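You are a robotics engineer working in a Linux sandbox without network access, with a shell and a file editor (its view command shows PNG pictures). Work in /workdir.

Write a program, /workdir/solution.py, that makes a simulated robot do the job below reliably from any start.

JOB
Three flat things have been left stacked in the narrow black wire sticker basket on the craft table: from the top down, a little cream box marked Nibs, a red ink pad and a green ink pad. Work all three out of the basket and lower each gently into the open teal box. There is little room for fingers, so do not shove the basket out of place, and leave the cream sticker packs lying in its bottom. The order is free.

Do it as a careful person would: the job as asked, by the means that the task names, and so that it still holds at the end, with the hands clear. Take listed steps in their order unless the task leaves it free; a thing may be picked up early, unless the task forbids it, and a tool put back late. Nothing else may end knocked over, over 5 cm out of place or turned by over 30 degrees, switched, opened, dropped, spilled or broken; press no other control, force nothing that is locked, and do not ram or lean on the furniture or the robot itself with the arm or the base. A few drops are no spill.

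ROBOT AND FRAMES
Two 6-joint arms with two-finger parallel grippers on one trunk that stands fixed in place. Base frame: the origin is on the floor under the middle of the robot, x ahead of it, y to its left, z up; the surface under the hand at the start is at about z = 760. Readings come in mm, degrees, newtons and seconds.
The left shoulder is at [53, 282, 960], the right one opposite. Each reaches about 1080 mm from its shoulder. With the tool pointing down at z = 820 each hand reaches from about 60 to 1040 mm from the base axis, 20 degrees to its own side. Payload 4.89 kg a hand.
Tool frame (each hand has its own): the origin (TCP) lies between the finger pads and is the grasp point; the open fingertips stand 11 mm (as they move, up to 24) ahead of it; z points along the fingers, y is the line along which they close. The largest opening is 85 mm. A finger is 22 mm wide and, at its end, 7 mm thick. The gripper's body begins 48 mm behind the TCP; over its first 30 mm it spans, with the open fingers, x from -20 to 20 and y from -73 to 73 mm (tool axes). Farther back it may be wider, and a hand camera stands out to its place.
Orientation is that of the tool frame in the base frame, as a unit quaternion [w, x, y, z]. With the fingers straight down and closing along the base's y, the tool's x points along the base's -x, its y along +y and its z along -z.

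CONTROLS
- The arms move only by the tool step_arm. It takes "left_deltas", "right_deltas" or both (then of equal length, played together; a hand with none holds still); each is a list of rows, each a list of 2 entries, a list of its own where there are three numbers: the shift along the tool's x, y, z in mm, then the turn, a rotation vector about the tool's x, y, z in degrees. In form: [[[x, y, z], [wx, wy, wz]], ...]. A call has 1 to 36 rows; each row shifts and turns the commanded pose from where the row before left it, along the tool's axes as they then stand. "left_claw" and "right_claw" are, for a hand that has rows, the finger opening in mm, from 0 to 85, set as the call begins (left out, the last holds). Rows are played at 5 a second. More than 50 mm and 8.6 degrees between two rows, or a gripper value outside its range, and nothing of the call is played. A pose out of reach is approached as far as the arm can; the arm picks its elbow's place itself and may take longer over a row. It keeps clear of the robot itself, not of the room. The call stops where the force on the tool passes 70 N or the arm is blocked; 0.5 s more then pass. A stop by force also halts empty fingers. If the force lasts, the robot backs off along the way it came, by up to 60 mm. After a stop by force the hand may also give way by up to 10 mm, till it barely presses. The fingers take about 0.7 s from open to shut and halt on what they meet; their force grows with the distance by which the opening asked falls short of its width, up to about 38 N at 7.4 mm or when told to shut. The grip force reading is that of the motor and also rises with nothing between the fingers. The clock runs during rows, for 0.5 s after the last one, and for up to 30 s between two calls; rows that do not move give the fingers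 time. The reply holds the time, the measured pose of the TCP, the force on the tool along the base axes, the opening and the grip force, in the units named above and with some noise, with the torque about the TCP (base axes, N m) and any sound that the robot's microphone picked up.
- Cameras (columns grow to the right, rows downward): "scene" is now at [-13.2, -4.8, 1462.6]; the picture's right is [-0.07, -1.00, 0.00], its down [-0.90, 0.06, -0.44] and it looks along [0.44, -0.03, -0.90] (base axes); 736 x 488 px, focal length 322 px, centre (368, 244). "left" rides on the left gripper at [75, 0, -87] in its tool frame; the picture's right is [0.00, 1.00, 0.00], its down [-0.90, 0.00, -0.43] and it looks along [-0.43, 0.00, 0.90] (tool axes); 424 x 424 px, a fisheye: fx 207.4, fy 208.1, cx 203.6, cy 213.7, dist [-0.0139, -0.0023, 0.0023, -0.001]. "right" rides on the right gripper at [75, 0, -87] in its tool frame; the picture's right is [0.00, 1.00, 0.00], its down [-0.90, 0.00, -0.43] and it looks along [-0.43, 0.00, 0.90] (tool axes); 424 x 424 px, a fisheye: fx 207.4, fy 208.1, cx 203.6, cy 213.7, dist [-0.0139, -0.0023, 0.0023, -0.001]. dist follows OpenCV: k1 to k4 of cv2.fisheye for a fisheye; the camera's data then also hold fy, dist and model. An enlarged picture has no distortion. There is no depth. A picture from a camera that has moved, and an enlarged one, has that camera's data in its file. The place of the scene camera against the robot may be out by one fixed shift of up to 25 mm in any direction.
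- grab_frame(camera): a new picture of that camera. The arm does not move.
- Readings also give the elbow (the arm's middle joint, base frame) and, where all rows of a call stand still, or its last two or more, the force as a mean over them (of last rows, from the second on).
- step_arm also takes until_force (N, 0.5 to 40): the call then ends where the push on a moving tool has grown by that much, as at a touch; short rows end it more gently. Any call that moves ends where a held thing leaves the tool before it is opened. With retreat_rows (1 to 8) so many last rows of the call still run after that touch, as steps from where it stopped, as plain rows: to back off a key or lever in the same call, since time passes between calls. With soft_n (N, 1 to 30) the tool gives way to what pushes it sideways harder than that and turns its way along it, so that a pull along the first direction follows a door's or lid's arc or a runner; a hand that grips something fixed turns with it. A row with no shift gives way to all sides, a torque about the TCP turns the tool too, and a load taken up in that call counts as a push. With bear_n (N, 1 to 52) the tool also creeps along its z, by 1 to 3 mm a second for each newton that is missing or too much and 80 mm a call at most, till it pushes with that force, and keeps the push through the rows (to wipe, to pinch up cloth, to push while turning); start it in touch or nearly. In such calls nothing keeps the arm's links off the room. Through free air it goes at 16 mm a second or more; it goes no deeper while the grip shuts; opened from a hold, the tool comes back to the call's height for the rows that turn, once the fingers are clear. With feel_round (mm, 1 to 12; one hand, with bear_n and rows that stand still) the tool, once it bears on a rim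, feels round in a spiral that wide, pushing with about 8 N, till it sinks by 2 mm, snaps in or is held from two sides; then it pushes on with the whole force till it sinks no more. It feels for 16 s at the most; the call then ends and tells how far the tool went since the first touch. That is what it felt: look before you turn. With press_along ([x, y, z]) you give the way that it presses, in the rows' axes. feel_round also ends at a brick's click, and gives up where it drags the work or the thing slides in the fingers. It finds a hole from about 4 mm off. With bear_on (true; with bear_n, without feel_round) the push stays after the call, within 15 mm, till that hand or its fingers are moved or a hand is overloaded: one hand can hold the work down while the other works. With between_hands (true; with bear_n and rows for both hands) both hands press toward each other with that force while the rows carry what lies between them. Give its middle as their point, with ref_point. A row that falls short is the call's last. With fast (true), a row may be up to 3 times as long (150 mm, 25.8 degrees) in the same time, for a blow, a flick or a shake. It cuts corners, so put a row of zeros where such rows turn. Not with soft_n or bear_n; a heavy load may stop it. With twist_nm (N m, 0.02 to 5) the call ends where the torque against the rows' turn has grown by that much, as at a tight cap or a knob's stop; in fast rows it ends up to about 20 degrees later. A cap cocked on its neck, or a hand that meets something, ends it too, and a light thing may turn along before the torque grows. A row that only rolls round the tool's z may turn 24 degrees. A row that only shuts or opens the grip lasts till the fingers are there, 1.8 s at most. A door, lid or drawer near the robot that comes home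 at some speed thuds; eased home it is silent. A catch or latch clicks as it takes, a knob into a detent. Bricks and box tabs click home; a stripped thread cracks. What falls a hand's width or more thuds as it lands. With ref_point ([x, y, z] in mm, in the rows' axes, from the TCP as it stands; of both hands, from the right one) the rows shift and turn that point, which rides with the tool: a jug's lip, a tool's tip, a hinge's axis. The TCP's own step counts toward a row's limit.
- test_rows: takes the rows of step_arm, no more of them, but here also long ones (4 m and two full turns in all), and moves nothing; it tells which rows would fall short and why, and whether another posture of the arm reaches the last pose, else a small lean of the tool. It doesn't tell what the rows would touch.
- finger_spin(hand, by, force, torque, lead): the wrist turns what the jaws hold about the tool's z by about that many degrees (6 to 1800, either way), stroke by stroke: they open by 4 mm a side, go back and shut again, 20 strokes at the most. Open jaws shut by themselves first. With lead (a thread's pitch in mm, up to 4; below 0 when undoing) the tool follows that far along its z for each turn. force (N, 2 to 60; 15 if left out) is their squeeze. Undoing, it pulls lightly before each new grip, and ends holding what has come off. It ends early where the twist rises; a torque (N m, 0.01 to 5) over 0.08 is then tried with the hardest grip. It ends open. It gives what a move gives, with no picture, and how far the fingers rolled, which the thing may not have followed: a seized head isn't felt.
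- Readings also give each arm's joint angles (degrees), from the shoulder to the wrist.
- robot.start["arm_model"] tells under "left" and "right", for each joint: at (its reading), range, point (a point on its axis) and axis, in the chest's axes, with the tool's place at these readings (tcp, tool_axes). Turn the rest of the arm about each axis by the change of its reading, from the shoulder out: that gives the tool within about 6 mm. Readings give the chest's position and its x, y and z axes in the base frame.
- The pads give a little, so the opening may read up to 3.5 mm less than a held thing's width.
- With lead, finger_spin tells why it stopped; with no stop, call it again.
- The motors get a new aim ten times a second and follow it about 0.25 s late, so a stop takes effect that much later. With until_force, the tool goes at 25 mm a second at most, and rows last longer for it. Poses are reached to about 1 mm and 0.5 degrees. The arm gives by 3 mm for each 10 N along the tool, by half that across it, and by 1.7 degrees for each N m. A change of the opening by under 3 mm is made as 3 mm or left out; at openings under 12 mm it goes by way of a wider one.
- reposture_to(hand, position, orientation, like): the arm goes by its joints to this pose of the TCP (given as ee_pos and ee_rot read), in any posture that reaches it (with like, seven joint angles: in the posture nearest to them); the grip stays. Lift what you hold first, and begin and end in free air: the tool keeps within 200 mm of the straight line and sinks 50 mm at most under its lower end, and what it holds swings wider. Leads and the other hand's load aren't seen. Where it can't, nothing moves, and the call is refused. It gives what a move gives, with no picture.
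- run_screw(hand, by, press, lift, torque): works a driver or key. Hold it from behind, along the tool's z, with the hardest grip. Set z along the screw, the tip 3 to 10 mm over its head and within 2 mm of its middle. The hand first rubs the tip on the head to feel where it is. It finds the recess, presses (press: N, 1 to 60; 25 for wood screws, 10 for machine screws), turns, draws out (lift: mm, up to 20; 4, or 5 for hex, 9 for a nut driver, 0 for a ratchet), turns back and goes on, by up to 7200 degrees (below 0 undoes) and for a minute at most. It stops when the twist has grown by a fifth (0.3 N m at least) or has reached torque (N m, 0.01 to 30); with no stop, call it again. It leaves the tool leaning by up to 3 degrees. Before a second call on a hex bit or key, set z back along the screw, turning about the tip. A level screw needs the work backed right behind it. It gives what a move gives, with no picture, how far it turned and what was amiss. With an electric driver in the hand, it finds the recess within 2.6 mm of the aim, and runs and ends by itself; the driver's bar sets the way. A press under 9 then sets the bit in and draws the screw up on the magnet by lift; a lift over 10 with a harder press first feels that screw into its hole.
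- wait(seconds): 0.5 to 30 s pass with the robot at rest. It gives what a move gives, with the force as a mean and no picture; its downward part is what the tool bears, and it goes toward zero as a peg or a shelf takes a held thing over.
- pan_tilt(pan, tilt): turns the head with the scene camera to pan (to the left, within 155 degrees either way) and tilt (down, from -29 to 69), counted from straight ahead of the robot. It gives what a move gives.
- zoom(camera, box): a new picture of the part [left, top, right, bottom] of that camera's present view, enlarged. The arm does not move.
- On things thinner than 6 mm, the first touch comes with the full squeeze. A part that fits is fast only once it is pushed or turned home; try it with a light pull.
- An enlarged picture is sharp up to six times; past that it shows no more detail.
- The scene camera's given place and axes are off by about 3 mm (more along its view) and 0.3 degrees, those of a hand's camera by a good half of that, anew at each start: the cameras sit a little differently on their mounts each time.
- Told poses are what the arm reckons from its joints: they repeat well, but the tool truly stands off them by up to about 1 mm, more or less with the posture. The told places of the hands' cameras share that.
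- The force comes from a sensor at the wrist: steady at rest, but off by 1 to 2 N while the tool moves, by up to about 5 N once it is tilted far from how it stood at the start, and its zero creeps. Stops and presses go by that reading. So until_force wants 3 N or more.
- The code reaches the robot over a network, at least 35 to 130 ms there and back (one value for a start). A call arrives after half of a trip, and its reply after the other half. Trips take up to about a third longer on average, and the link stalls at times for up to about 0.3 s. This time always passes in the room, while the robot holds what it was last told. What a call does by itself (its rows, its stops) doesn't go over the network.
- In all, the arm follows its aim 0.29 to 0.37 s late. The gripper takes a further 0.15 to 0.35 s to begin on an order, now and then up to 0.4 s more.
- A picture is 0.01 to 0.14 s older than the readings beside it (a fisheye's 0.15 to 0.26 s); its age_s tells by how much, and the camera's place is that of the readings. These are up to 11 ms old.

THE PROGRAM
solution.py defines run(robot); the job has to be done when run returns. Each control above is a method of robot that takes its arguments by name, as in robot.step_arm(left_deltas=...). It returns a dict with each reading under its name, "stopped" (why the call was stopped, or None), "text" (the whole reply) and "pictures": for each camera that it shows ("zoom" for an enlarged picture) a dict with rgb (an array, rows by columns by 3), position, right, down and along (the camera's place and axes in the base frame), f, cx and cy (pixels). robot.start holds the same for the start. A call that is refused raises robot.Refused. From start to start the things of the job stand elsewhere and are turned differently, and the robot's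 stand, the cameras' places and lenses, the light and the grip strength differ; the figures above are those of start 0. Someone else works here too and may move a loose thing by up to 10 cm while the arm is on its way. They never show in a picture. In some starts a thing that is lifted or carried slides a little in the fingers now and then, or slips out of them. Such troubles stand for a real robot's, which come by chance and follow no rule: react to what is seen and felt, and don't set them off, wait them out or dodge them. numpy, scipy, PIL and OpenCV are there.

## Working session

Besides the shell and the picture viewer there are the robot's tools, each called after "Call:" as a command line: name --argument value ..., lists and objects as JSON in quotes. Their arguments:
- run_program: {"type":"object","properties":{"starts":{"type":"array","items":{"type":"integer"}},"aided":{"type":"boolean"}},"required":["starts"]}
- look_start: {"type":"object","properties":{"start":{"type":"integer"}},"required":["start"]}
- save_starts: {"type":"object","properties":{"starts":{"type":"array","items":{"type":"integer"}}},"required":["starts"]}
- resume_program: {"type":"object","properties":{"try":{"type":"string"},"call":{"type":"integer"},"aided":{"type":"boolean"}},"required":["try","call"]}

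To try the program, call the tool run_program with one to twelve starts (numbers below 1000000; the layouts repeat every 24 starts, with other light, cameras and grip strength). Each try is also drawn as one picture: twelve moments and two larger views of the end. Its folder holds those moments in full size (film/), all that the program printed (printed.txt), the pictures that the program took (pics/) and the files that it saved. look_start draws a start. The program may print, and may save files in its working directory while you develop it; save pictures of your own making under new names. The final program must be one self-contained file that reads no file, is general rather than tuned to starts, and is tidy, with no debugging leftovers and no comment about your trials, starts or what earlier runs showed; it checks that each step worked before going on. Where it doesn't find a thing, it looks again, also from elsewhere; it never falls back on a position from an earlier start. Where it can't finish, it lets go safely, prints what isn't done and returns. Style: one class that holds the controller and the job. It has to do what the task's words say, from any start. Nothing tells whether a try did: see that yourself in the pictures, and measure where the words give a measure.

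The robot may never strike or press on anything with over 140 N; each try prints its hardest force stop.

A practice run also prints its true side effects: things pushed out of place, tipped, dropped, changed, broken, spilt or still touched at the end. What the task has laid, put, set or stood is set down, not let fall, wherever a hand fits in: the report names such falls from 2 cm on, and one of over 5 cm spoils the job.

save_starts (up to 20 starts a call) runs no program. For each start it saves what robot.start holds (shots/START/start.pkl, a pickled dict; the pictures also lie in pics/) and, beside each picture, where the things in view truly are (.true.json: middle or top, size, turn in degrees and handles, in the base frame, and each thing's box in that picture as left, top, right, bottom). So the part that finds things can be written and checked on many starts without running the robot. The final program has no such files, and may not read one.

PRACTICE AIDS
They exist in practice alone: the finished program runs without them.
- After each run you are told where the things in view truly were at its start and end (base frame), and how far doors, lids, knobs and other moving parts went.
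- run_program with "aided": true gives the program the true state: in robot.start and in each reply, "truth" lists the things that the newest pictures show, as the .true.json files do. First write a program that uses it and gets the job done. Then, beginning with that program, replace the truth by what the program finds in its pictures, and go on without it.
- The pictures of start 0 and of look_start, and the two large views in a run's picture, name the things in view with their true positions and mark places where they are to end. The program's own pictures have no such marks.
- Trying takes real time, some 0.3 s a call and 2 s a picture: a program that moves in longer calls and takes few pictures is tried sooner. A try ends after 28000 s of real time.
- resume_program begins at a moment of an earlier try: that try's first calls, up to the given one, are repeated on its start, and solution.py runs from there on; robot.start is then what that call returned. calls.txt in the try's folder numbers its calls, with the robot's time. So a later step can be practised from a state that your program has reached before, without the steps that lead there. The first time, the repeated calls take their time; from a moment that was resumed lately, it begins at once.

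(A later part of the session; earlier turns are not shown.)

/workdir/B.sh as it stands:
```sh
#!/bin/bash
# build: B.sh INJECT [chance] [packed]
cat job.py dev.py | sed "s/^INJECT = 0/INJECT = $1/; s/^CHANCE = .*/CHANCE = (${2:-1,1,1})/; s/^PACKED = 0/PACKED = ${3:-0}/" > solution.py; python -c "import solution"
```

Call:
run_program --starts '[144,145,146,147,148,149,150,151,152,153,154,155]' --aided true

```text
start 144: the program ran to its end; ended at 142 s after 97 calls; force stops 0; side effects: none; picture: runs/049_start144/film.png
truly, at the start (base frame, mm): tin of nibs middle [370.0, 180.0, 830.0], turned 90.0 degrees; open gift box middle [449.0, -156.0, 800.0], turned 177.0 degrees; red ink pad middle [370.0, 180.0, 814.0], turned -180.0 degrees; green ink pad middle [370.0, 180.0, 799.0], turned -180.0 degrees; sage notebook middle [620.0, 179.0, 864.0], turned 128.0 degrees; sage notebook middle [610.0, 171.0, 864.0], turned 128.0 degrees; sage notebook middle [600.0, 164.0, 864.0], turned 128.0 degrees; thick notebook middle [655.0, 15.0, 877.0], turned 100.0 degrees; corner rounder lever middle [404.0, -354.0, 1082.0], turned to -0.0 degrees (shut 0.0, open 82.0); corner rounder ram middle [422.0, -400.0, 987.0], slid to -0.0 (shut 0.0, open 70.0); box of push pins middle [510.0, 210.0, 787.0], turned 95.0 degrees; wire easel middle [611.0, 172.0, 825.0], turned 128.0 degrees; corner rounder die middle [422.0, -400.0, 872.0], slid to -0.0 (shut 0.0, open 34.0); memo pad middle [750.0, -340.0, 764.0], turned 86.0 degrees; wire basket middle [375.0, 175.0, 795.0], turned 90.0 degrees; sticker pack middle [375.0, 175.0, 785.0], turned 90.0 degrees
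truly, at the end (base frame, mm): tin of nibs middle [449.0, -153.0, 772.0], turned 13.0 degrees; open gift box middle [449.0, -156.0, 800.0], turned 177.0 degrees; red ink pad middle [448.0, -156.0, 787.0], turned 103.0 degrees; green ink pad middle [448.0, -156.0, 802.0], turned 102.0 degrees; thick notebook middle [655.0, 15.0, 877.0], turned 100.0 degrees; corner rounder lever middle [404.0, -354.0, 1082.0], turned to -0.0 degrees (shut 0.0, open 82.0); corner rounder ram middle [422.0, -400.0, 987.0], slid to -0.0 (shut 0.0, open 70.0); sage notebook middle [600.0, 164.0, 864.0], turned 128.0 degrees; corner rounder die middle [422.0, -400.0, 872.0], slid to -0.0 (shut 0.0, open 34.0); eyelet setter lever middle [394.0, -584.0, 1068.0], turned to -0.0 degrees (shut 0.0, open 82.0); sage notebook middle [610.0, 171.0, 864.0], turned 128.0 degrees; sage notebook middle [620.0, 179.0, 864.0], turned 128.0 degrees; wire basket middle [375.0, 176.0, 795.0], turned 90.0 degrees; sticker pack middle [375.0, 177.0, 785.0], turned 90.0 degrees; corner rounder middle [419.0, -400.0, 869.0], turned 90.0 degrees; sticker pack middle [375.0, 177.0, 771.0], turned 88.0 degrees
truly, parts that move: corner rounder lever turns from 0 (shut) to 82 (open) degrees: -0 at the start, -0 to -0 on the way, -0 at the end; corner rounder ram slides from 0 (shut) to 70 (open) mm: -0 at the start, -0 to -0 on the way, -0 at the end; corner rounder die slides from 0 (shut) to 34 (open) mm: -0 at the start, -0 to -0 on the way, -0 at the end; eyelet setter lever turns from 0 (shut) to 82 (open) degrees: -0 at the start, -0 to -0 on the way, -0 at the end; eyelet setter ram slides from 0 (shut) to 70 (open) mm: -0 at the start, -0 to -0 on the way, -0 at the end; eyelet setter die slides from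 0 (shut) to 34 (open) mm: -0 at the start, -0 to -0 on the way, -0 at the end
All three things lie in the teal box.
t 142.2 | t slide4@874 | r | g slide7@876

start 145: the program ran to its end; ended at 153 s after 114 calls; force stops 0; side effects: none; picture: runs/049_start145/film.png
truly, at the start (base frame, mm): tin of nibs middle [370.0, 130.0, 830.0], turned 90.0 degrees; open gift box middle [422.0, -86.0, 800.0], turned -94.0 degrees; red ink pad middle [370.0, 130.0, 814.0], turned -180.0 degrees; green ink pad middle [370.0, 130.0, 799.0], turned -180.0 degrees; thick notebook middle [655.0, -35.0, 877.0], turned 100.0 degrees; corner rounder lever middle [404.0, -404.0, 1082.0], turned to -0.0 degrees (shut 0.0, open 82.0); sage notebook middle [620.0, 129.0, 864.0], turned 128.0 degrees; sage notebook middle [600.0, 114.0, 864.0], turned 128.0 degrees; sage notebook middle [610.0, 121.0, 864.0], turned 128.0 degrees; corner rounder ram middle [422.0, -450.0, 987.0], slid to -0.0 (shut 0.0, open 70.0); box of push pins middle [510.0, 160.0, 787.0], turned 95.0 degrees; wire easel middle [611.0, 122.0, 825.0], turned 128.0 degrees; corner rounder die middle [422.0, -450.0, 872.0], slid to -0.0 (shut 0.0, open 34.0); wire basket middle [375.0, 125.0, 795.0], turned 90.0 degrees; sticker pack middle [375.0, 125.0, 785.0], turned 90.0 degrees; sticker pack middle [375.0, 125.0, 771.0], turned 88.0 degrees
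truly, at the end (base frame, mm): tin of nibs middle [418.0, -90.0, 772.0], turned 12.0 degrees; open gift box middle [422.0, -86.0, 800.0], turned -94.0 degrees; red ink pad middle [421.0, -88.0, 787.0], turned 102.0 degrees; green ink pad middle [420.0, -87.0, 802.0], turned 102.0 degrees; thick notebook middle [655.0, -35.0, 877.0], turned 100.0 degrees; sage notebook middle [600.0, 114.0, 864.0], turned 128.0 degrees; wire basket middle [375.0, 125.0, 795.0], turned 90.0 degrees; sticker pack middle [375.0, 126.0, 785.0], turned 90.0 degrees; sage notebook middle [610.0, 121.0, 864.0], turned 128.0 degrees; sticker pack middle [375.0, 125.0, 771.0], turned 87.0 degrees; sage notebook middle [620.0, 129.0, 864.0], turned 128.0 degrees; corner rounder lever middle [404.0, -404.0, 1082.0], turned to -0.0 degrees (shut 0.0, open 82.0); box of push pins middle [510.0, 160.0, 787.0], turned 95.0 degrees; wire easel middle [611.0, 122.0, 825.0], turned 128.0 degrees; corner rounder ram middle [422.0, -450.0, 987.0], slid to -0.0 (shut 0.0, open 70.0); eyelet setter lever middle [394.0, -634.0, 1068.0], turned to -0.0 degrees (shut 0.0, open 82.0)
truly, parts that move: corner rounder lever turns from 0 (shut) to 82 (open) degrees: -0 at the start, -0 to -0 on the way, -0 at the end; corner rounder ram slides from 0 (shut) to 70 (open) mm: -0 at the start, -0 to -0 on the way, -0 at the end; corner rounder die slides from 0 (shut) to 34 (open) mm: -0 at the start, -0 to -0 on the way, -0 at the end; eyelet setter ram slides from 0 (shut) to 70 (open) mm: -0 at the start, -0 to -0 on the way, -0 at the end; eyelet setter lever turns from 0 (shut) to 82 (open) degrees: -0 at the start, -0 to -0 on the way, -0 at the end
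green ink pad: it slipped from the fingers; looking again
All three things lie in the teal box.
t 153.0 | t slide4@874 | r slide4@875 | g LEFT@[368. 131. 876.] | g slide3@876

start 146: the program ran to its end; ended at 199 s after 141 calls; force stops 0; side effects: none; picture: runs/049_start146/film.png
truly, at the start (base frame, mm): tin of nibs middle [370.0, 180.0, 830.0], turned 90.0 degrees; open gift box middle [459.0, -132.0, 800.0], turned 170.0 degrees; red ink pad middle [370.0, 180.0, 814.0], turned -180.0 degrees; green ink pad middle [370.0, 180.0, 799.0], turned -180.0 degrees; corner rounder lever middle [404.0, -354.0, 1082.0], turned to -0.0 degrees (shut 0.0, open 82.0); sage notebook middle [620.0, 179.0, 864.0], turned 128.0 degrees; sage notebook middle [610.0, 171.0, 864.0], turned 128.0 degrees; sage notebook middle [600.0, 164.0, 864.0], turned 128.0 degrees; corner rounder ram middle [422.0, -400.0, 987.0], slid to -0.0 (shut 0.0, open 70.0); thick notebook middle [655.0, 15.0, 877.0], turned 100.0 degrees; box of push pins middle [510.0, 210.0, 787.0], turned 95.0 degrees; wire easel middle [611.0, 172.0, 825.0], turned 128.0 degrees; corner rounder die middle [422.0, -400.0, 872.0], slid to -0.0 (shut 0.0, open 34.0); wire basket middle [375.0, 175.0, 795.0], turned 90.0 degrees; sticker pack middle [375.0, 175.0, 785.0], turned 90.0 degrees; sticker pack middle [375.0, 175.0, 771.0], turned 88.0 degrees
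truly, at the end (base frame, mm): tin of nibs middle [458.0, -129.0, 772.0], turned 16.0 degrees; open gift box middle [459.0, -132.0, 800.0], turned 170.0 degrees; red ink pad middle [460.0, -134.0, 787.0], turned 105.0 degrees; green ink pad middle [458.0, -131.0, 802.0], turned 105.0 degrees; thick notebook middle [655.0, 15.0, 877.0], turned 100.0 degrees; sage notebook middle [600.0, 164.0, 864.0], turned 128.0 degrees; sage notebook middle [610.0, 171.0, 864.0], turned 128.0 degrees; corner rounder lever middle [404.0, -354.0, 1082.0], turned to -0.0 degrees (shut 0.0, open 82.0); sage notebook middle [620.0, 179.0, 864.0], turned 128.0 degrees; wire basket middle [375.0, 175.0, 795.0], turned 90.0 degrees; sticker pack middle [385.0, 181.0, 785.0], turned 91.0 degrees; eyelet setter lever middle [394.0, -584.0, 1068.0], turned to -0.0 degrees (shut 0.0, open 82.0); sticker pack middle [385.0, 182.0, 771.0], turned 88.0 degrees; box of push pins middle [510.0, 210.0, 787.0], turned 95.0 degrees; corner rounder ram middle [422.0, -400.0, 987.0], slid to -0.0 (shut 0.0, open 70.0); wire easel middle [611.0, 172.0, 825.0], turned 128.0 degrees
truly, parts that move: corner rounder lever turns from 0 (shut) to 82 (open) degrees: -0 at the start, -0 to -0 on the way, -0 at the end; corner rounder ram slides from 0 (shut) to 70 (open) mm: -0 at the start, -0 to -0 on the way, -0 at the end; corner rounder die slides from 0 (shut) to 34 (open) mm: -0 at the start, -0 to -0 on the way, -0 at the end; eyelet setter lever turns from 0 (shut) to 82 (open) degrees: -0 at the start, -0 to -0 on the way, -0 at the end; eyelet setter ram slides from 0 (shut) to 70 (open) mm: -0 at the start, -0 to -0 on the way, -0 at the end
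red ink pad: it slipped from the fingers; looking again
green ink pad: it slipped from the fingers; looking again
green ink pad: a finger met something on the way down; looking again
All three things lie in the teal box.
t 199.2 | t | r LEFT@[369. 182. 878.] | r slide2@825 | g LEFT@[383. 135. 881.] | g slide3@884

start 147: the program ran to its end; ended at 137 s after 94 calls; force stops 0; side effects: none; picture: runs/049_start147/film.png
truly, at the start (base frame, mm): tin of nibs middle [320.0, 130.0, 830.0], turned 90.0 degrees; open gift box middle [412.0, -163.0, 800.0], turned 90.0 degrees; red ink pad middle [320.0, 130.0, 814.0], turned -180.0 degrees; green ink pad middle [320.0, 130.0, 799.0], turned -180.0 degrees; corner rounder lever middle [354.0, -404.0, 1082.0], turned to -0.0 degrees (shut 0.0, open 82.0); thick notebook middle [605.0, -35.0, 877.0], turned 100.0 degrees; sage notebook middle [570.0, 129.0, 864.0], turned 128.0 degrees; sage notebook middle [560.0, 121.0, 864.0], turned 128.0 degrees; sage notebook middle [550.0, 114.0, 864.0], turned 128.0 degrees; corner rounder ram middle [372.0, -450.0, 987.0], slid to -0.0 (shut 0.0, open 70.0); box of push pins middle [460.0, 160.0, 787.0], turned 95.0 degrees; wire easel middle [561.0, 122.0, 825.0], turned 128.0 degrees; corner rounder die middle [372.0, -450.0, 872.0], slid to -0.0 (shut 0.0, open 34.0)
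truly, at the end (base frame, mm): tin of nibs middle [411.0, -167.0, 772.0], turned 17.0 degrees; open gift box middle [412.0, -163.0, 800.0], turned 90.0 degrees; red ink pad middle [409.0, -167.0, 787.0], turned 106.0 degrees; green ink pad middle [410.0, -165.0, 802.0], turned 107.0 degrees; thick notebook middle [605.0, -35.0, 877.0], turned 100.0 degrees; sage notebook middle [550.0, 114.0, 864.0], turned 128.0 degrees; sage notebook middle [560.0, 121.0, 864.0], turned 128.0 degrees; corner rounder lever middle [354.0, -404.0, 1082.0], turned to -0.0 degrees (shut 0.0, open 82.0); sage notebook middle [570.0, 129.0, 864.0], turned 128.0 degrees; wire basket middle [325.0, 125.0, 795.0], turned 90.0 degrees; sticker pack middle [326.0, 126.0, 785.0], turned 90.0 degrees; sticker pack middle [325.0, 126.0, 771.0], turned 87.0 degrees; box of push pins middle [460.0, 160.0, 787.0], turned 95.0 degrees; corner rounder ram middle [372.0, -450.0, 987.0], slid to -0.0 (shut 0.0, open 70.0); wire easel middle [561.0, 122.0, 825.0], turned 128.0 degrees; corner rounder die middle [372.0, -450.0, 872.0], slid to -0.0 (shut 0.0, open 34.0)
truly, parts that move: corner rounder lever turns from 0 (shut) to 82 (open) degrees: -0 at the start, -0 to -0 on the way, -0 at the end; corner rounder ram slides from 0 (shut) to 70 (open) mm: -0 at the start, -0 to -0 on the way, -0 at the end; corner rounder die slides from 0 (shut) to 34 (open) mm: -0 at the start, -0 to -0 on the way, -0 at the end; eyelet setter lever turns from 0 (shut) to 82 (open) degrees: -0 at the start, -0 to -0 on the way, -0 at the end
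All three things lie in the teal box.
t 136.9 | t slide4@813 | r slide4@877 | g slide5@875

start 148: the program ran to its end; ended at 171 s after 115 calls; force stops 0; side effects: none; picture: runs/049_start148/film.png
truly, at the start (base frame, mm): tin of nibs middle [370.0, 80.0, 830.0], turned 90.0 degrees; open gift box middle [393.0, -173.0, 800.0], turned -68.0 degrees; red ink pad middle [370.0, 80.0, 814.0], turned -180.0 degrees; green ink pad middle [370.0, 80.0, 799.0], turned -180.0 degrees; corner rounder lever middle [404.0, -454.0, 1082.0], turned to -0.0 degrees (shut 0.0, open 82.0); corner rounder ram middle [422.0, -500.0, 987.0], slid to -0.0 (shut 0.0, open 70.0); sage notebook middle [620.0, 79.0, 864.0], turned 128.0 degrees; sage notebook middle [610.0, 71.0, 864.0], turned 128.0 degrees; sage notebook middle [600.0, 64.0, 864.0], turned 128.0 degrees; corner rounder die middle [423.0, -500.0, 872.0], slid to -0.0 (shut 0.0, open 34.0); thick notebook middle [655.0, -85.0, 877.0], turned 100.0 degrees; box of push pins middle [510.0, 110.0, 787.0], turned 95.0 degrees; wire easel middle [610.0, 72.0, 825.0], turned 128.0 degrees; corner rounder middle [419.0, -500.0, 869.0], turned 90.0 degrees; wire basket middle [375.0, 75.0, 795.0], turned 90.0 degrees; sticker pack middle [375.0, 75.0, 785.0], turned 90.0 degrees
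truly, at the end (base frame, mm): tin of nibs middle [392.0, -171.0, 772.0], turned 4.0 degrees; open gift box middle [394.0, -173.0, 800.0], turned -68.0 degrees; red ink pad middle [393.0, -173.0, 787.0], turned 94.0 degrees; green ink pad middle [392.0, -173.0, 802.0], turned 95.0 degrees; thick notebook middle [655.0, -85.0, 877.0], turned 100.0 degrees; corner rounder lever middle [404.0, -454.0, 1082.0], turned to -0.0 degrees (shut 0.0, open 82.0); wire basket middle [375.0, 78.0, 795.0], turned 90.0 degrees; sticker pack middle [376.0, 78.0, 785.0], turned 90.0 degrees; sticker pack middle [376.0, 78.0, 771.0], turned 88.0 degrees; sage notebook middle [600.0, 64.0, 864.0], turned 128.0 degrees; sage notebook middle [610.0, 71.0, 864.0], turned 128.0 degrees; sage notebook middle [620.0, 79.0, 864.0], turned 128.0 degrees; box of push pins middle [510.0, 110.0, 787.0], turned 95.0 degrees; corner rounder ram middle [422.0, -500.0, 987.0], slid to -0.0 (shut 0.0, open 70.0); wire easel middle [610.0, 72.0, 825.0], turned 128.0 degrees; eyelet setter lever middle [395.0, -684.0, 1068.0], turned to -0.0 degrees (shut 0.0, open 82.0)
truly, parts that move: corner rounder lever turns from 0 (shut) to 82 (open) degrees: -0 at the start, -0 to -0 on the way, -0 at the end; corner rounder ram slides from 0 (shut) to 70 (open) mm: -0 at the start, -0 to -0 on the way, -0 at the end; corner rounder die slides from 0 (shut) to 34 (open) mm: -0 at the start, -0 to -0 on the way, -0 at the end; eyelet setter lever turns from 0 (shut) to 82 (open) degrees: -0 at the start, -0 to -0 on the way, -0 at the end
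green ink pad: it slipped from the fingers; looking again
All three things lie in the teal box.
t 170.5 | t | r | g LEFT@[368.  82. 873.] | g

start 149: the program ran to its end; ended at 134 s after 94 calls; force stops 0; side effects: none; picture: runs/049_start149/film.png
truly, at the start (base frame, mm): tin of nibs middle [320.0, 130.0, 830.0], turned 90.0 degrees; open gift box middle [350.0, -90.0, 800.0], turned 30.0 degrees; red ink pad middle [320.0, 130.0, 814.0], turned -180.0 degrees; green ink pad middle [320.0, 130.0, 799.0], turned -180.0 degrees; corner rounder lever middle [354.0, -404.0, 1082.0], turned to -0.0 degrees (shut 0.0, open 82.0); sage notebook middle [570.0, 129.0, 864.0], turned 128.0 degrees; sage notebook middle [560.0, 121.0, 864.0], turned 128.0 degrees; sage notebook middle [550.0, 114.0, 864.0], turned 128.0 degrees; thick notebook middle [605.0, -35.0, 877.0], turned 100.0 degrees; box of push pins middle [460.0, 160.0, 787.0], turned 95.0 degrees; corner rounder ram middle [372.0, -450.0, 987.0], slid to -0.0 (shut 0.0, open 70.0); wire easel middle [560.0, 122.0, 825.0], turned 128.0 degrees; wire basket middle [325.0, 125.0, 795.0], turned 90.0 degrees; sticker pack middle [325.0, 125.0, 785.0], turned 90.0 degrees; corner rounder die middle [373.0, -450.0, 872.0], slid to -0.0 (shut 0.0, open 34.0); sticker pack middle [325.0, 125.0, 771.0], turned 88.0 degrees
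truly, at the end (base frame, mm): tin of nibs middle [346.0, -92.0, 772.0], turned 6.0 degrees; open gift box middle [350.0, -90.0, 800.0], turned 30.0 degrees; red ink pad middle [349.0, -93.0, 787.0], turned 96.0 degrees; green ink pad middle [349.0, -93.0, 802.0], turned 96.0 degrees; wire basket middle [325.0, 125.0, 795.0], turned 90.0 degrees; sticker pack middle [325.0, 124.0, 785.0], turned 90.0 degrees; sticker pack middle [325.0, 125.0, 771.0], turned 88.0 degrees; sage notebook middle [550.0, 114.0, 864.0], turned 128.0 degrees; thick notebook middle [605.0, -35.0, 877.0], turned 100.0 degrees; sage notebook middle [560.0, 121.0, 864.0], turned 128.0 degrees; sage notebook middle [570.0, 129.0, 864.0], turned 128.0 degrees; box of push pins middle [460.0, 160.0, 787.0], turned 95.0 degrees; corner rounder lever middle [354.0, -404.0, 1082.0], turned to -0.0 degrees (shut 0.0, open 82.0); wire easel middle [560.0, 122.0, 825.0], turned 128.0 degrees; corner rounder ram middle [372.0, -450.0, 987.0], slid to -0.0 (shut 0.0, open 70.0); eyelet setter lever middle [345.0, -634.0, 1068.0], turned to -0.0 degrees (shut 0.0, open 82.0)
truly, parts that move: corner rounder lever turns from 0 (shut) to 82 (open) degrees: -0 at the start, -0 to -0 on the way, -0 at the end; corner rounder ram slides from 0 (shut) to 70 (open) mm: -0 at the start, -0 to -0 on the way, -0 at the end; corner rounder die slides from 0 (shut) to 34 (open) mm: -0 at the start, -0 to -0 on the way, -0 at the end; eyelet setter lever turns from 0 (shut) to 82 (open) degrees: -0 at the start, -0 to -0 on the way, -0 at the end
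All three things lie in the teal box.
t 134.1 | t slide5@876 | r | g

start 150: the program ran to its end; ended at 135 s after 93 calls; force stops 0; side effects: none; picture: runs/049_start150/film.png
truly, at the start (base frame, mm): tin of nibs middle [320.0, 130.0, 830.0], turned 90.0 degrees; open gift box middle [452.0, -147.0, 800.0], turned 16.0 degrees; red ink pad middle [320.0, 130.0, 814.0], turned -180.0 degrees; green ink pad middle [320.0, 130.0, 799.0], turned -180.0 degrees; corner rounder lever middle [354.0, -404.0, 1082.0], turned to -0.0 degrees (shut 0.0, open 82.0); corner rounder ram middle [372.0, -450.0, 987.0], slid to -0.0 (shut 0.0, open 70.0); sage notebook middle [570.0, 129.0, 864.0], turned 128.0 degrees; sage notebook middle [560.0, 121.0, 864.0], turned 128.0 degrees; thick notebook middle [605.0, -35.0, 877.0], turned 100.0 degrees; sage notebook middle [550.0, 114.0, 864.0], turned 128.0 degrees; corner rounder die middle [372.0, -450.0, 872.0], slid to -0.0 (shut 0.0, open 34.0); wire easel middle [561.0, 122.0, 825.0], turned 128.0 degrees; box of push pins middle [460.0, 160.0, 787.0], turned 95.0 degrees; corner rounder middle [369.0, -450.0, 869.0], turned 90.0 degrees
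truly, at the end (base frame, mm): tin of nibs middle [454.0, -149.0, 772.0], turned 25.0 degrees; open gift box middle [452.0, -147.0, 800.0], turned 16.0 degrees; red ink pad middle [453.0, -147.0, 787.0], turned 115.0 degrees; green ink pad middle [453.0, -147.0, 802.0], turned 115.0 degrees; thick notebook middle [605.0, -35.0, 877.0], turned 100.0 degrees; sage notebook middle [550.0, 114.0, 864.0], turned 128.0 degrees; sage notebook middle [560.0, 121.0, 864.0], turned 128.0 degrees; sage notebook middle [570.0, 129.0, 864.0], turned 128.0 degrees; wire easel middle [561.0, 122.0, 825.0], turned 128.0 degrees; box of push pins middle [460.0, 160.0, 787.0], turned 95.0 degrees; wire basket middle [325.0, 126.0, 795.0], turned 90.0 degrees; sticker pack middle [325.0, 126.0, 785.0], turned 90.0 degrees; corner rounder lever middle [354.0, -404.0, 1082.0], turned to -0.0 degrees (shut 0.0, open 82.0); sticker pack middle [325.0, 126.0, 771.0], turned 88.0 degrees; corner rounder ram middle [372.0, -450.0, 987.0], slid to -0.0 (shut 0.0, open 70.0); corner rounder die middle [372.0, -450.0, 872.0], slid to -0.0 (shut 0.0, open 34.0)
truly, parts that move: corner rounder lever turns from 0 (shut) to 82 (open) degrees: -0 at the start, -0 to -0 on the way, -0 at the end; corner rounder ram slides from 0 (shut) to 70 (open) mm: -0 at the start, -0 to -0 on the way, -0 at the end; corner rounder die slides from 0 (shut) to 34 (open) mm: -0 at the start, -0 to -0 on the way, -0 at the end; eyelet setter lever turns from 0 (shut) to 82 (open) degrees: -0 at the start, -0 to -0 on the way, -0 at the end
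All three things lie in the teal box.
t 135.0 | t | r | g slide4@876

start 151: the program ran to its end; ended at 169 s after 115 calls; force stops 0; side effects: none; picture: runs/049_start151/film.png
truly, at the start (base frame, mm): tin of nibs middle [320.0, 130.0, 830.0], turned 90.0 degrees; open gift box middle [422.0, -175.0, 800.0], turned -145.0 degrees; red ink pad middle [320.0, 130.0, 814.0], turned -180.0 degrees; green ink pad middle [320.0, 130.0, 799.0], turned -180.0 degrees; sage notebook middle [570.0, 129.0, 864.0], turned 128.0 degrees; sage notebook middle [560.0, 121.0, 864.0], turned 128.0 degrees; sage notebook middle [550.0, 114.0, 864.0], turned 128.0 degrees; thick notebook middle [605.0, -35.0, 877.0], turned 100.0 degrees; corner rounder lever middle [354.0, -404.0, 1082.0], turned to -0.0 degrees (shut 0.0, open 82.0); corner rounder ram middle [372.0, -450.0, 987.0], slid to -0.0 (shut 0.0, open 70.0); wire easel middle [561.0, 122.0, 825.0], turned 128.0 degrees; memo pad middle [700.0, -390.0, 764.0], turned 86.0 degrees; box of push pins middle [460.0, 160.0, 787.0], turned 95.0 degrees; corner rounder die middle [372.0, -450.0, 872.0], slid to -0.0 (shut 0.0, open 34.0); memo pad middle [710.0, -500.0, 764.0], turned 89.0 degrees; wooden gift tag middle [570.0, -530.0, 762.0], turned 90.0 degrees
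truly, at the end (base frame, mm): tin of nibs middle [420.0, -177.0, 772.0], turned 19.0 degrees; open gift box middle [422.0, -175.0, 800.0], turned -145.0 degrees; red ink pad middle [423.0, -174.0, 787.0], turned 110.0 degrees; green ink pad middle [422.0, -174.0, 802.0], turned 109.0 degrees; thick notebook middle [605.0, -35.0, 877.0], turned 100.0 degrees; sage notebook middle [550.0, 114.0, 864.0], turned 128.0 degrees; corner rounder lever middle [354.0, -404.0, 1082.0], turned to -0.0 degrees (shut 0.0, open 82.0); sage notebook middle [560.0, 121.0, 864.0], turned 128.0 degrees; sage notebook middle [570.0, 129.0, 864.0], turned 128.0 degrees; corner rounder ram middle [372.0, -450.0, 987.0], slid to -0.0 (shut 0.0, open 70.0); wire basket middle [325.0, 126.0, 795.0], turned 90.0 degrees; sticker pack middle [325.0, 127.0, 785.0], turned 90.0 degrees; sticker pack middle [325.0, 127.0, 771.0], turned 87.0 degrees; box of push pins middle [460.0, 160.0, 787.0], turned 95.0 degrees; wire easel middle [561.0, 122.0, 825.0], turned 128.0 degrees; corner rounder die middle [372.0, -450.0, 872.0], slid to -0.0 (shut 0.0, open 34.0)
truly, parts that move: corner rounder lever turns from 0 (shut) to 82 (open) degrees: -0 at the start, -0 to -0 on the way, -0 at the end; corner rounder ram slides from 0 (shut) to 70 (open) mm: -0 at the start, -0 to -0 on the way, -0 at the end; corner rounder die slides from 0 (shut) to 34 (open) mm: -0 at the start, -0 to -0 on the way, -0 at the end; eyelet setter lever turns from 0 (shut) to 82 (open) degrees: -0 at the start, -0 to -0 on the way, -0 at the end
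green ink pad: it slipped from the fingers; looking again
All three things lie in the teal box.
t 168.5 | t slide4@876 | r slide10@874 | g slide7@877 LEFT@[ 423. -174.  840.] slide23@840 | g

start 152: the program ran to its end; ended at 136 s after 95 calls; force stops 0; side effects: none; picture: runs/049_start152/film.png
truly, at the start (base frame, mm): tin of nibs middle [320.0, 130.0, 830.0], turned 90.0 degrees; open gift box middle [437.0, -229.0, 800.0], turned -119.0 degrees; red ink pad middle [320.0, 130.0, 814.0], turned -180.0 degrees; green ink pad middle [320.0, 130.0, 799.0], turned -180.0 degrees; corner rounder lever middle [354.0, -404.0, 1082.0], turned to -0.0 degrees (shut 0.0, open 82.0); sage notebook middle [570.0, 129.0, 864.0], turned 128.0 degrees; sage notebook middle [560.0, 121.0, 864.0], turned 128.0 degrees; sage notebook middle [550.0, 114.0, 864.0], turned 128.0 degrees; corner rounder ram middle [372.0, -450.0, 987.0], slid to -0.0 (shut 0.0, open 70.0); corner rounder die middle [372.0, -450.0, 872.0], slid to -0.0 (shut 0.0, open 34.0); box of push pins middle [460.0, 160.0, 787.0], turned 95.0 degrees; wire easel middle [561.0, 122.0, 825.0], turned 128.0 degrees; thick notebook middle [605.0, -35.0, 877.0], turned 100.0 degrees; memo pad middle [700.0, -390.0, 764.0], turned 86.0 degrees; corner rounder middle [369.0, -450.0, 869.0], turned 90.0 degrees; wire basket middle [325.0, 125.0, 795.0], turned 90.0 degrees
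truly, at the end (base frame, mm): tin of nibs middle [437.0, -232.0, 772.0], turned 17.0 degrees; open gift box middle [437.0, -229.0, 800.0], turned -119.0 degrees; red ink pad middle [437.0, -229.0, 787.0], turned 107.0 degrees; green ink pad middle [436.0, -229.0, 802.0], turned 108.0 degrees; thick notebook middle [605.0, -35.0, 877.0], turned 100.0 degrees; corner rounder lever middle [354.0, -404.0, 1082.0], turned to -0.0 degrees (shut 0.0, open 82.0); corner rounder ram middle [372.0, -450.0, 987.0], slid to -0.0 (shut 0.0, open 70.0); corner rounder die middle [372.0, -450.0, 872.0], slid to -0.0 (shut 0.0, open 34.0); sage notebook middle [550.0, 114.0, 864.0], turned 128.0 degrees; sage notebook middle [560.0, 121.0, 864.0], turned 128.0 degrees; corner rounder middle [369.0, -450.0, 869.0], turned 90.0 degrees; sage notebook middle [570.0, 129.0, 864.0], turned 128.0 degrees; wire basket middle [325.0, 127.0, 795.0], turned 90.0 degrees; sticker pack middle [326.0, 128.0, 785.0], turned 90.0 degrees; wire easel middle [561.0, 122.0, 825.0], turned 128.0 degrees; sticker pack middle [326.0, 128.0, 771.0], turned 88.0 degrees
truly, parts that move: corner rounder lever turns from 0 (shut) to 82 (open) degrees: -0 at the start, -0 to -0 on the way, -0 at the end; corner rounder ram slides from 0 (shut) to 70 (open) mm: -0 at the start, -0 to -0 on the way, -0 at the end; corner rounder die slides from 0 (shut) to 34 (open) mm: -0 at the start, -0 to -0 on the way, -0 at the end; eyelet setter lever turns from 0 (shut) to 82 (open) degrees: -0 at the start, -0 to -0 on the way, -0 at the end; eyelet setter ram slides from 0 (shut) to 70 (open) mm: -0 at the start, -0 to -0 on the way, -0 at the end; eyelet setter die slides from 0 (shut) to 34 (open) mm: -0 at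 the start, -0 to -0 on the way, -0 at the end
All three things lie in the teal box.
t 135.8 | t | r slide6@874 slide3@817 | g slide2@873

start 153: the program ran to its end; ended at 168 s after 113 calls; force stops 0; side effects: none; picture: runs/049_start153/film.png
truly, at the start (base frame, mm): tin of nibs middle [320.0, 130.0, 830.0], turned 90.0 degrees; open gift box middle [403.0, -189.0, 800.0], turned -138.0 degrees; red ink pad middle [320.0, 130.0, 814.0], turned -180.0 degrees; green ink pad middle [320.0, 130.0, 799.0], turned -180.0 degrees; corner rounder lever middle [354.0, -404.0, 1082.0], turned to -0.0 degrees (shut 0.0, open 82.0); sage notebook middle [570.0, 129.0, 864.0], turned 128.0 degrees; sage notebook middle [560.0, 121.0, 864.0], turned 128.0 degrees; sage notebook middle [550.0, 114.0, 864.0], turned 128.0 degrees; thick notebook middle [605.0, -35.0, 877.0], turned 100.0 degrees; corner rounder ram middle [372.0, -450.0, 987.0], slid to -0.0 (shut 0.0, open 70.0); box of push pins middle [460.0, 160.0, 787.0], turned 95.0 degrees; wire easel middle [561.0, 122.0, 825.0], turned 128.0 degrees; wire basket middle [325.0, 125.0, 795.0], turned 90.0 degrees; sticker pack middle [325.0, 125.0, 785.0], turned 90.0 degrees; corner rounder die middle [372.0, -450.0, 872.0], slid to -0.0 (shut 0.0, open 34.0); sticker pack middle [325.0, 125.0, 771.0], turned 88.0 degrees
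truly, at the end (base frame, mm): tin of nibs middle [399.0, -193.0, 772.0], turned 14.0 degrees; open gift box middle [403.0, -189.0, 800.0], turned -138.0 degrees; red ink pad middle [401.0, -190.0, 787.0], turned 104.0 degrees; green ink pad middle [402.0, -190.0, 802.0], turned 104.0 degrees; thick notebook middle [605.0, -35.0, 877.0], turned 100.0 degrees; corner rounder lever middle [354.0, -404.0, 1082.0], turned to -0.0 degrees (shut 0.0, open 82.0); sage notebook middle [550.0, 114.0, 864.0], turned 128.0 degrees; corner rounder ram middle [372.0, -450.0, 987.0], slid to -0.0 (shut 0.0, open 70.0); sage notebook middle [560.0, 121.0, 864.0], turned 128.0 degrees; sage notebook middle [570.0, 129.0, 864.0], turned 128.0 degrees; wire basket middle [325.0, 127.0, 795.0], turned 90.0 degrees; sticker pack middle [325.0, 127.0, 785.0], turned 90.0 degrees; corner rounder die middle [372.0, -450.0, 872.0], slid to -0.0 (shut 0.0, open 34.0); sticker pack middle [325.0, 127.0, 771.0], turned 88.0 degrees; box of push pins middle [460.0, 160.0, 787.0], turned 95.0 degrees; wire easel middle [561.0, 122.0, 825.0], turned 128.0 degrees
truly, parts that move: corner rounder lever turns from 0 (shut) to 82 (open) degrees: -0 at the start, -0 to -0 on the way, -0 at the end; corner rounder ram slides from 0 (shut) to 70 (open) mm: -0 at the start, -0 to -0 on the way, -0 at the end; corner rounder die slides from 0 (shut) to 34 (open) mm: -0 at the start, -0 to -0 on the way, -0 at the end; eyelet setter lever turns from 0 (shut) to 82 (open) degrees: -0 at the start, -0 to -0 on the way, -0 at the end
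red ink pad: it slipped from the fingers; looking again
All three things lie in the teal box.
t 168.3 | t slide2@874 | r slide5@873 LEFT@[ 404. -190.  821.] slide22@821 | r slide5@875 | g

start 154: the program ran to its end; ended at 134 s after 94 calls; force stops 0; side effects: none; picture: runs/049_start154/film.png
truly, at the start (base frame, mm): tin of nibs middle [320.0, 130.0, 830.0], turned 90.0 degrees; open gift box middle [402.0, -86.0, 800.0], turned 21.0 degrees; red ink pad middle [320.0, 130.0, 814.0], turned -180.0 degrees; green ink pad middle [320.0, 130.0, 799.0], turned -180.0 degrees; thick notebook middle [605.0, -35.0, 877.0], turned 100.0 degrees; corner rounder lever middle [354.0, -404.0, 1082.0], turned to -0.0 degrees (shut 0.0, open 82.0); corner rounder ram middle [372.0, -450.0, 987.0], slid to -0.0 (shut 0.0, open 70.0); sage notebook middle [570.0, 129.0, 864.0], turned 128.0 degrees; sage notebook middle [550.0, 114.0, 864.0], turned 128.0 degrees; sage notebook middle [560.0, 121.0, 864.0], turned 128.0 degrees; corner rounder die middle [372.0, -450.0, 872.0], slid to -0.0 (shut 0.0, open 34.0); box of push pins middle [460.0, 160.0, 787.0], turned 95.0 degrees; wire easel middle [561.0, 122.0, 825.0], turned 128.0 degrees
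truly, at the end (base frame, mm): tin of nibs middle [400.0, -90.0, 772.0], turned 20.0 degrees; open gift box middle [402.0, -86.0, 800.0], turned 21.0 degrees; red ink pad middle [401.0, -89.0, 787.0], turned 109.0 degrees; green ink pad middle [401.0, -89.0, 802.0], turned 110.0 degrees; thick notebook middle [605.0, -35.0, 877.0], turned 100.0 degrees; sage notebook middle [550.0, 114.0, 864.0], turned 128.0 degrees; sage notebook middle [560.0, 121.0, 864.0], turned 128.0 degrees; sage notebook middle [570.0, 129.0, 864.0], turned 128.0 degrees; wire basket middle [325.0, 125.0, 795.0], turned 90.0 degrees; sticker pack middle [325.0, 125.0, 785.0], turned 90.0 degrees; sticker pack middle [325.0, 125.0, 771.0], turned 88.0 degrees; box of push pins middle [460.0, 160.0, 787.0], turned 95.0 degrees; wire easel middle [561.0, 122.0, 825.0], turned 128.0 degrees; corner rounder lever middle [354.0, -404.0, 1082.0], turned to -0.0 degrees (shut 0.0, open 82.0); corner rounder ram middle [372.0, -450.0, 987.0], slid to -0.0 (shut 0.0, open 70.0); eyelet setter lever middle [344.0, -634.0, 1068.0], turned to -0.0 degrees (shut 0.0, open 82.0)
truly, parts that move: corner rounder lever turns from 0 (shut) to 82 (open) degrees: -0 at the start, -0 to -0 on the way, -0 at the end; corner rounder ram slides from 0 (shut) to 70 (open) mm: -0 at the start, -0 to -0 on the way, -0 at the end; corner rounder die slides from 0 (shut) to 34 (open) mm: -0 at the start, -0 to -0 on the way, -0 at the end; eyelet setter lever turns from 0 (shut) to 82 (open) degrees: -0 at the start, -0 to -0 on the way, -0 at the end
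All three things lie in the teal box.
t 134.1 | t | r | g

start 155: the program ran to its end; ended at 132 s after 95 calls; force stops 0; side effects: none; picture: runs/049_start155/film.png
truly, at the start (base frame, mm): tin of nibs middle [370.0, 130.0, 830.0], turned 90.0 degrees; open gift box middle [410.0, -109.0, 800.0], turned -98.0 degrees; red ink pad middle [370.0, 130.0, 814.0], turned -180.0 degrees; green ink pad middle [370.0, 130.0, 799.0], turned -180.0 degrees; corner rounder lever middle [404.0, -404.0, 1082.0], turned to -0.0 degrees (shut 0.0, open 82.0); thick notebook middle [655.0, -35.0, 877.0], turned 100.0 degrees; sage notebook middle [600.0, 114.0, 864.0], turned 128.0 degrees; sage notebook middle [610.0, 121.0, 864.0], turned 128.0 degrees; sage notebook middle [620.0, 129.0, 864.0], turned 128.0 degrees; corner rounder ram middle [422.0, -450.0, 987.0], slid to -0.0 (shut 0.0, open 70.0); box of push pins middle [510.0, 160.0, 787.0], turned 95.0 degrees; corner rounder die middle [422.0, -450.0, 872.0], slid to -0.0 (shut 0.0, open 34.0); wire easel middle [611.0, 122.0, 825.0], turned 128.0 degrees; wire basket middle [375.0, 125.0, 795.0], turned 90.0 degrees; sticker pack middle [375.0, 125.0, 785.0], turned 90.0 degrees; sticker pack middle [375.0, 125.0, 771.0], turned 88.0 degrees
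truly, at the end (base frame, mm): tin of nibs middle [412.0, -110.0, 772.0], turned 9.0 degrees; open gift box middle [410.0, -109.0, 800.0], turned -98.0 degrees; red ink pad middle [411.0, -110.0, 787.0], turned 98.0 degrees; green ink pad middle [410.0, -110.0, 802.0], turned 98.0 degrees; thick notebook middle [655.0, -35.0, 877.0], turned 100.0 degrees; wire basket middle [375.0, 125.0, 795.0], turned 90.0 degrees; sticker pack middle [375.0, 125.0, 785.0], turned 90.0 degrees; sage notebook middle [600.0, 114.0, 864.0], turned 128.0 degrees; sticker pack middle [375.0, 125.0, 771.0], turned 88.0 degrees; sage notebook middle [610.0, 121.0, 864.0], turned 128.0 degrees; corner rounder lever middle [404.0, -404.0, 1082.0], turned to -0.0 degrees (shut 0.0, open 82.0); sage notebook middle [620.0, 129.0, 864.0], turned 128.0 degrees; box of push pins middle [510.0, 160.0, 787.0], turned 95.0 degrees; corner rounder ram middle [422.0, -450.0, 987.0], slid to -0.0 (shut 0.0, open 70.0); wire easel middle [611.0, 122.0, 825.0], turned 128.0 degrees; eyelet setter lever middle [394.0, -634.0, 1068.0], turned to -0.0 degrees (shut 0.0, open 82.0)
truly, parts that move: corner rounder lever turns from 0 (shut) to 82 (open) degrees: -0 at the start, -0 to -0 on the way, -0 at the end; corner rounder ram slides from 0 (shut) to 70 (open) mm: -0 at the start, -0 to -0 on the way, -0 at the end; corner rounder die slides from 0 (shut) to 34 (open) mm: -0 at the start, -0 to -0 on the way, -0 at the end; eyelet setter lever turns from 0 (shut) to 82 (open) degrees: -0 at the start, -0 to -0 on the way, -0 at the end
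All three things lie in the teal box.
t 132.4 | t | r | g
```

```bash
cd /workdir && ./B.sh 3 1,0,1 0
```

```text
(no output)
```

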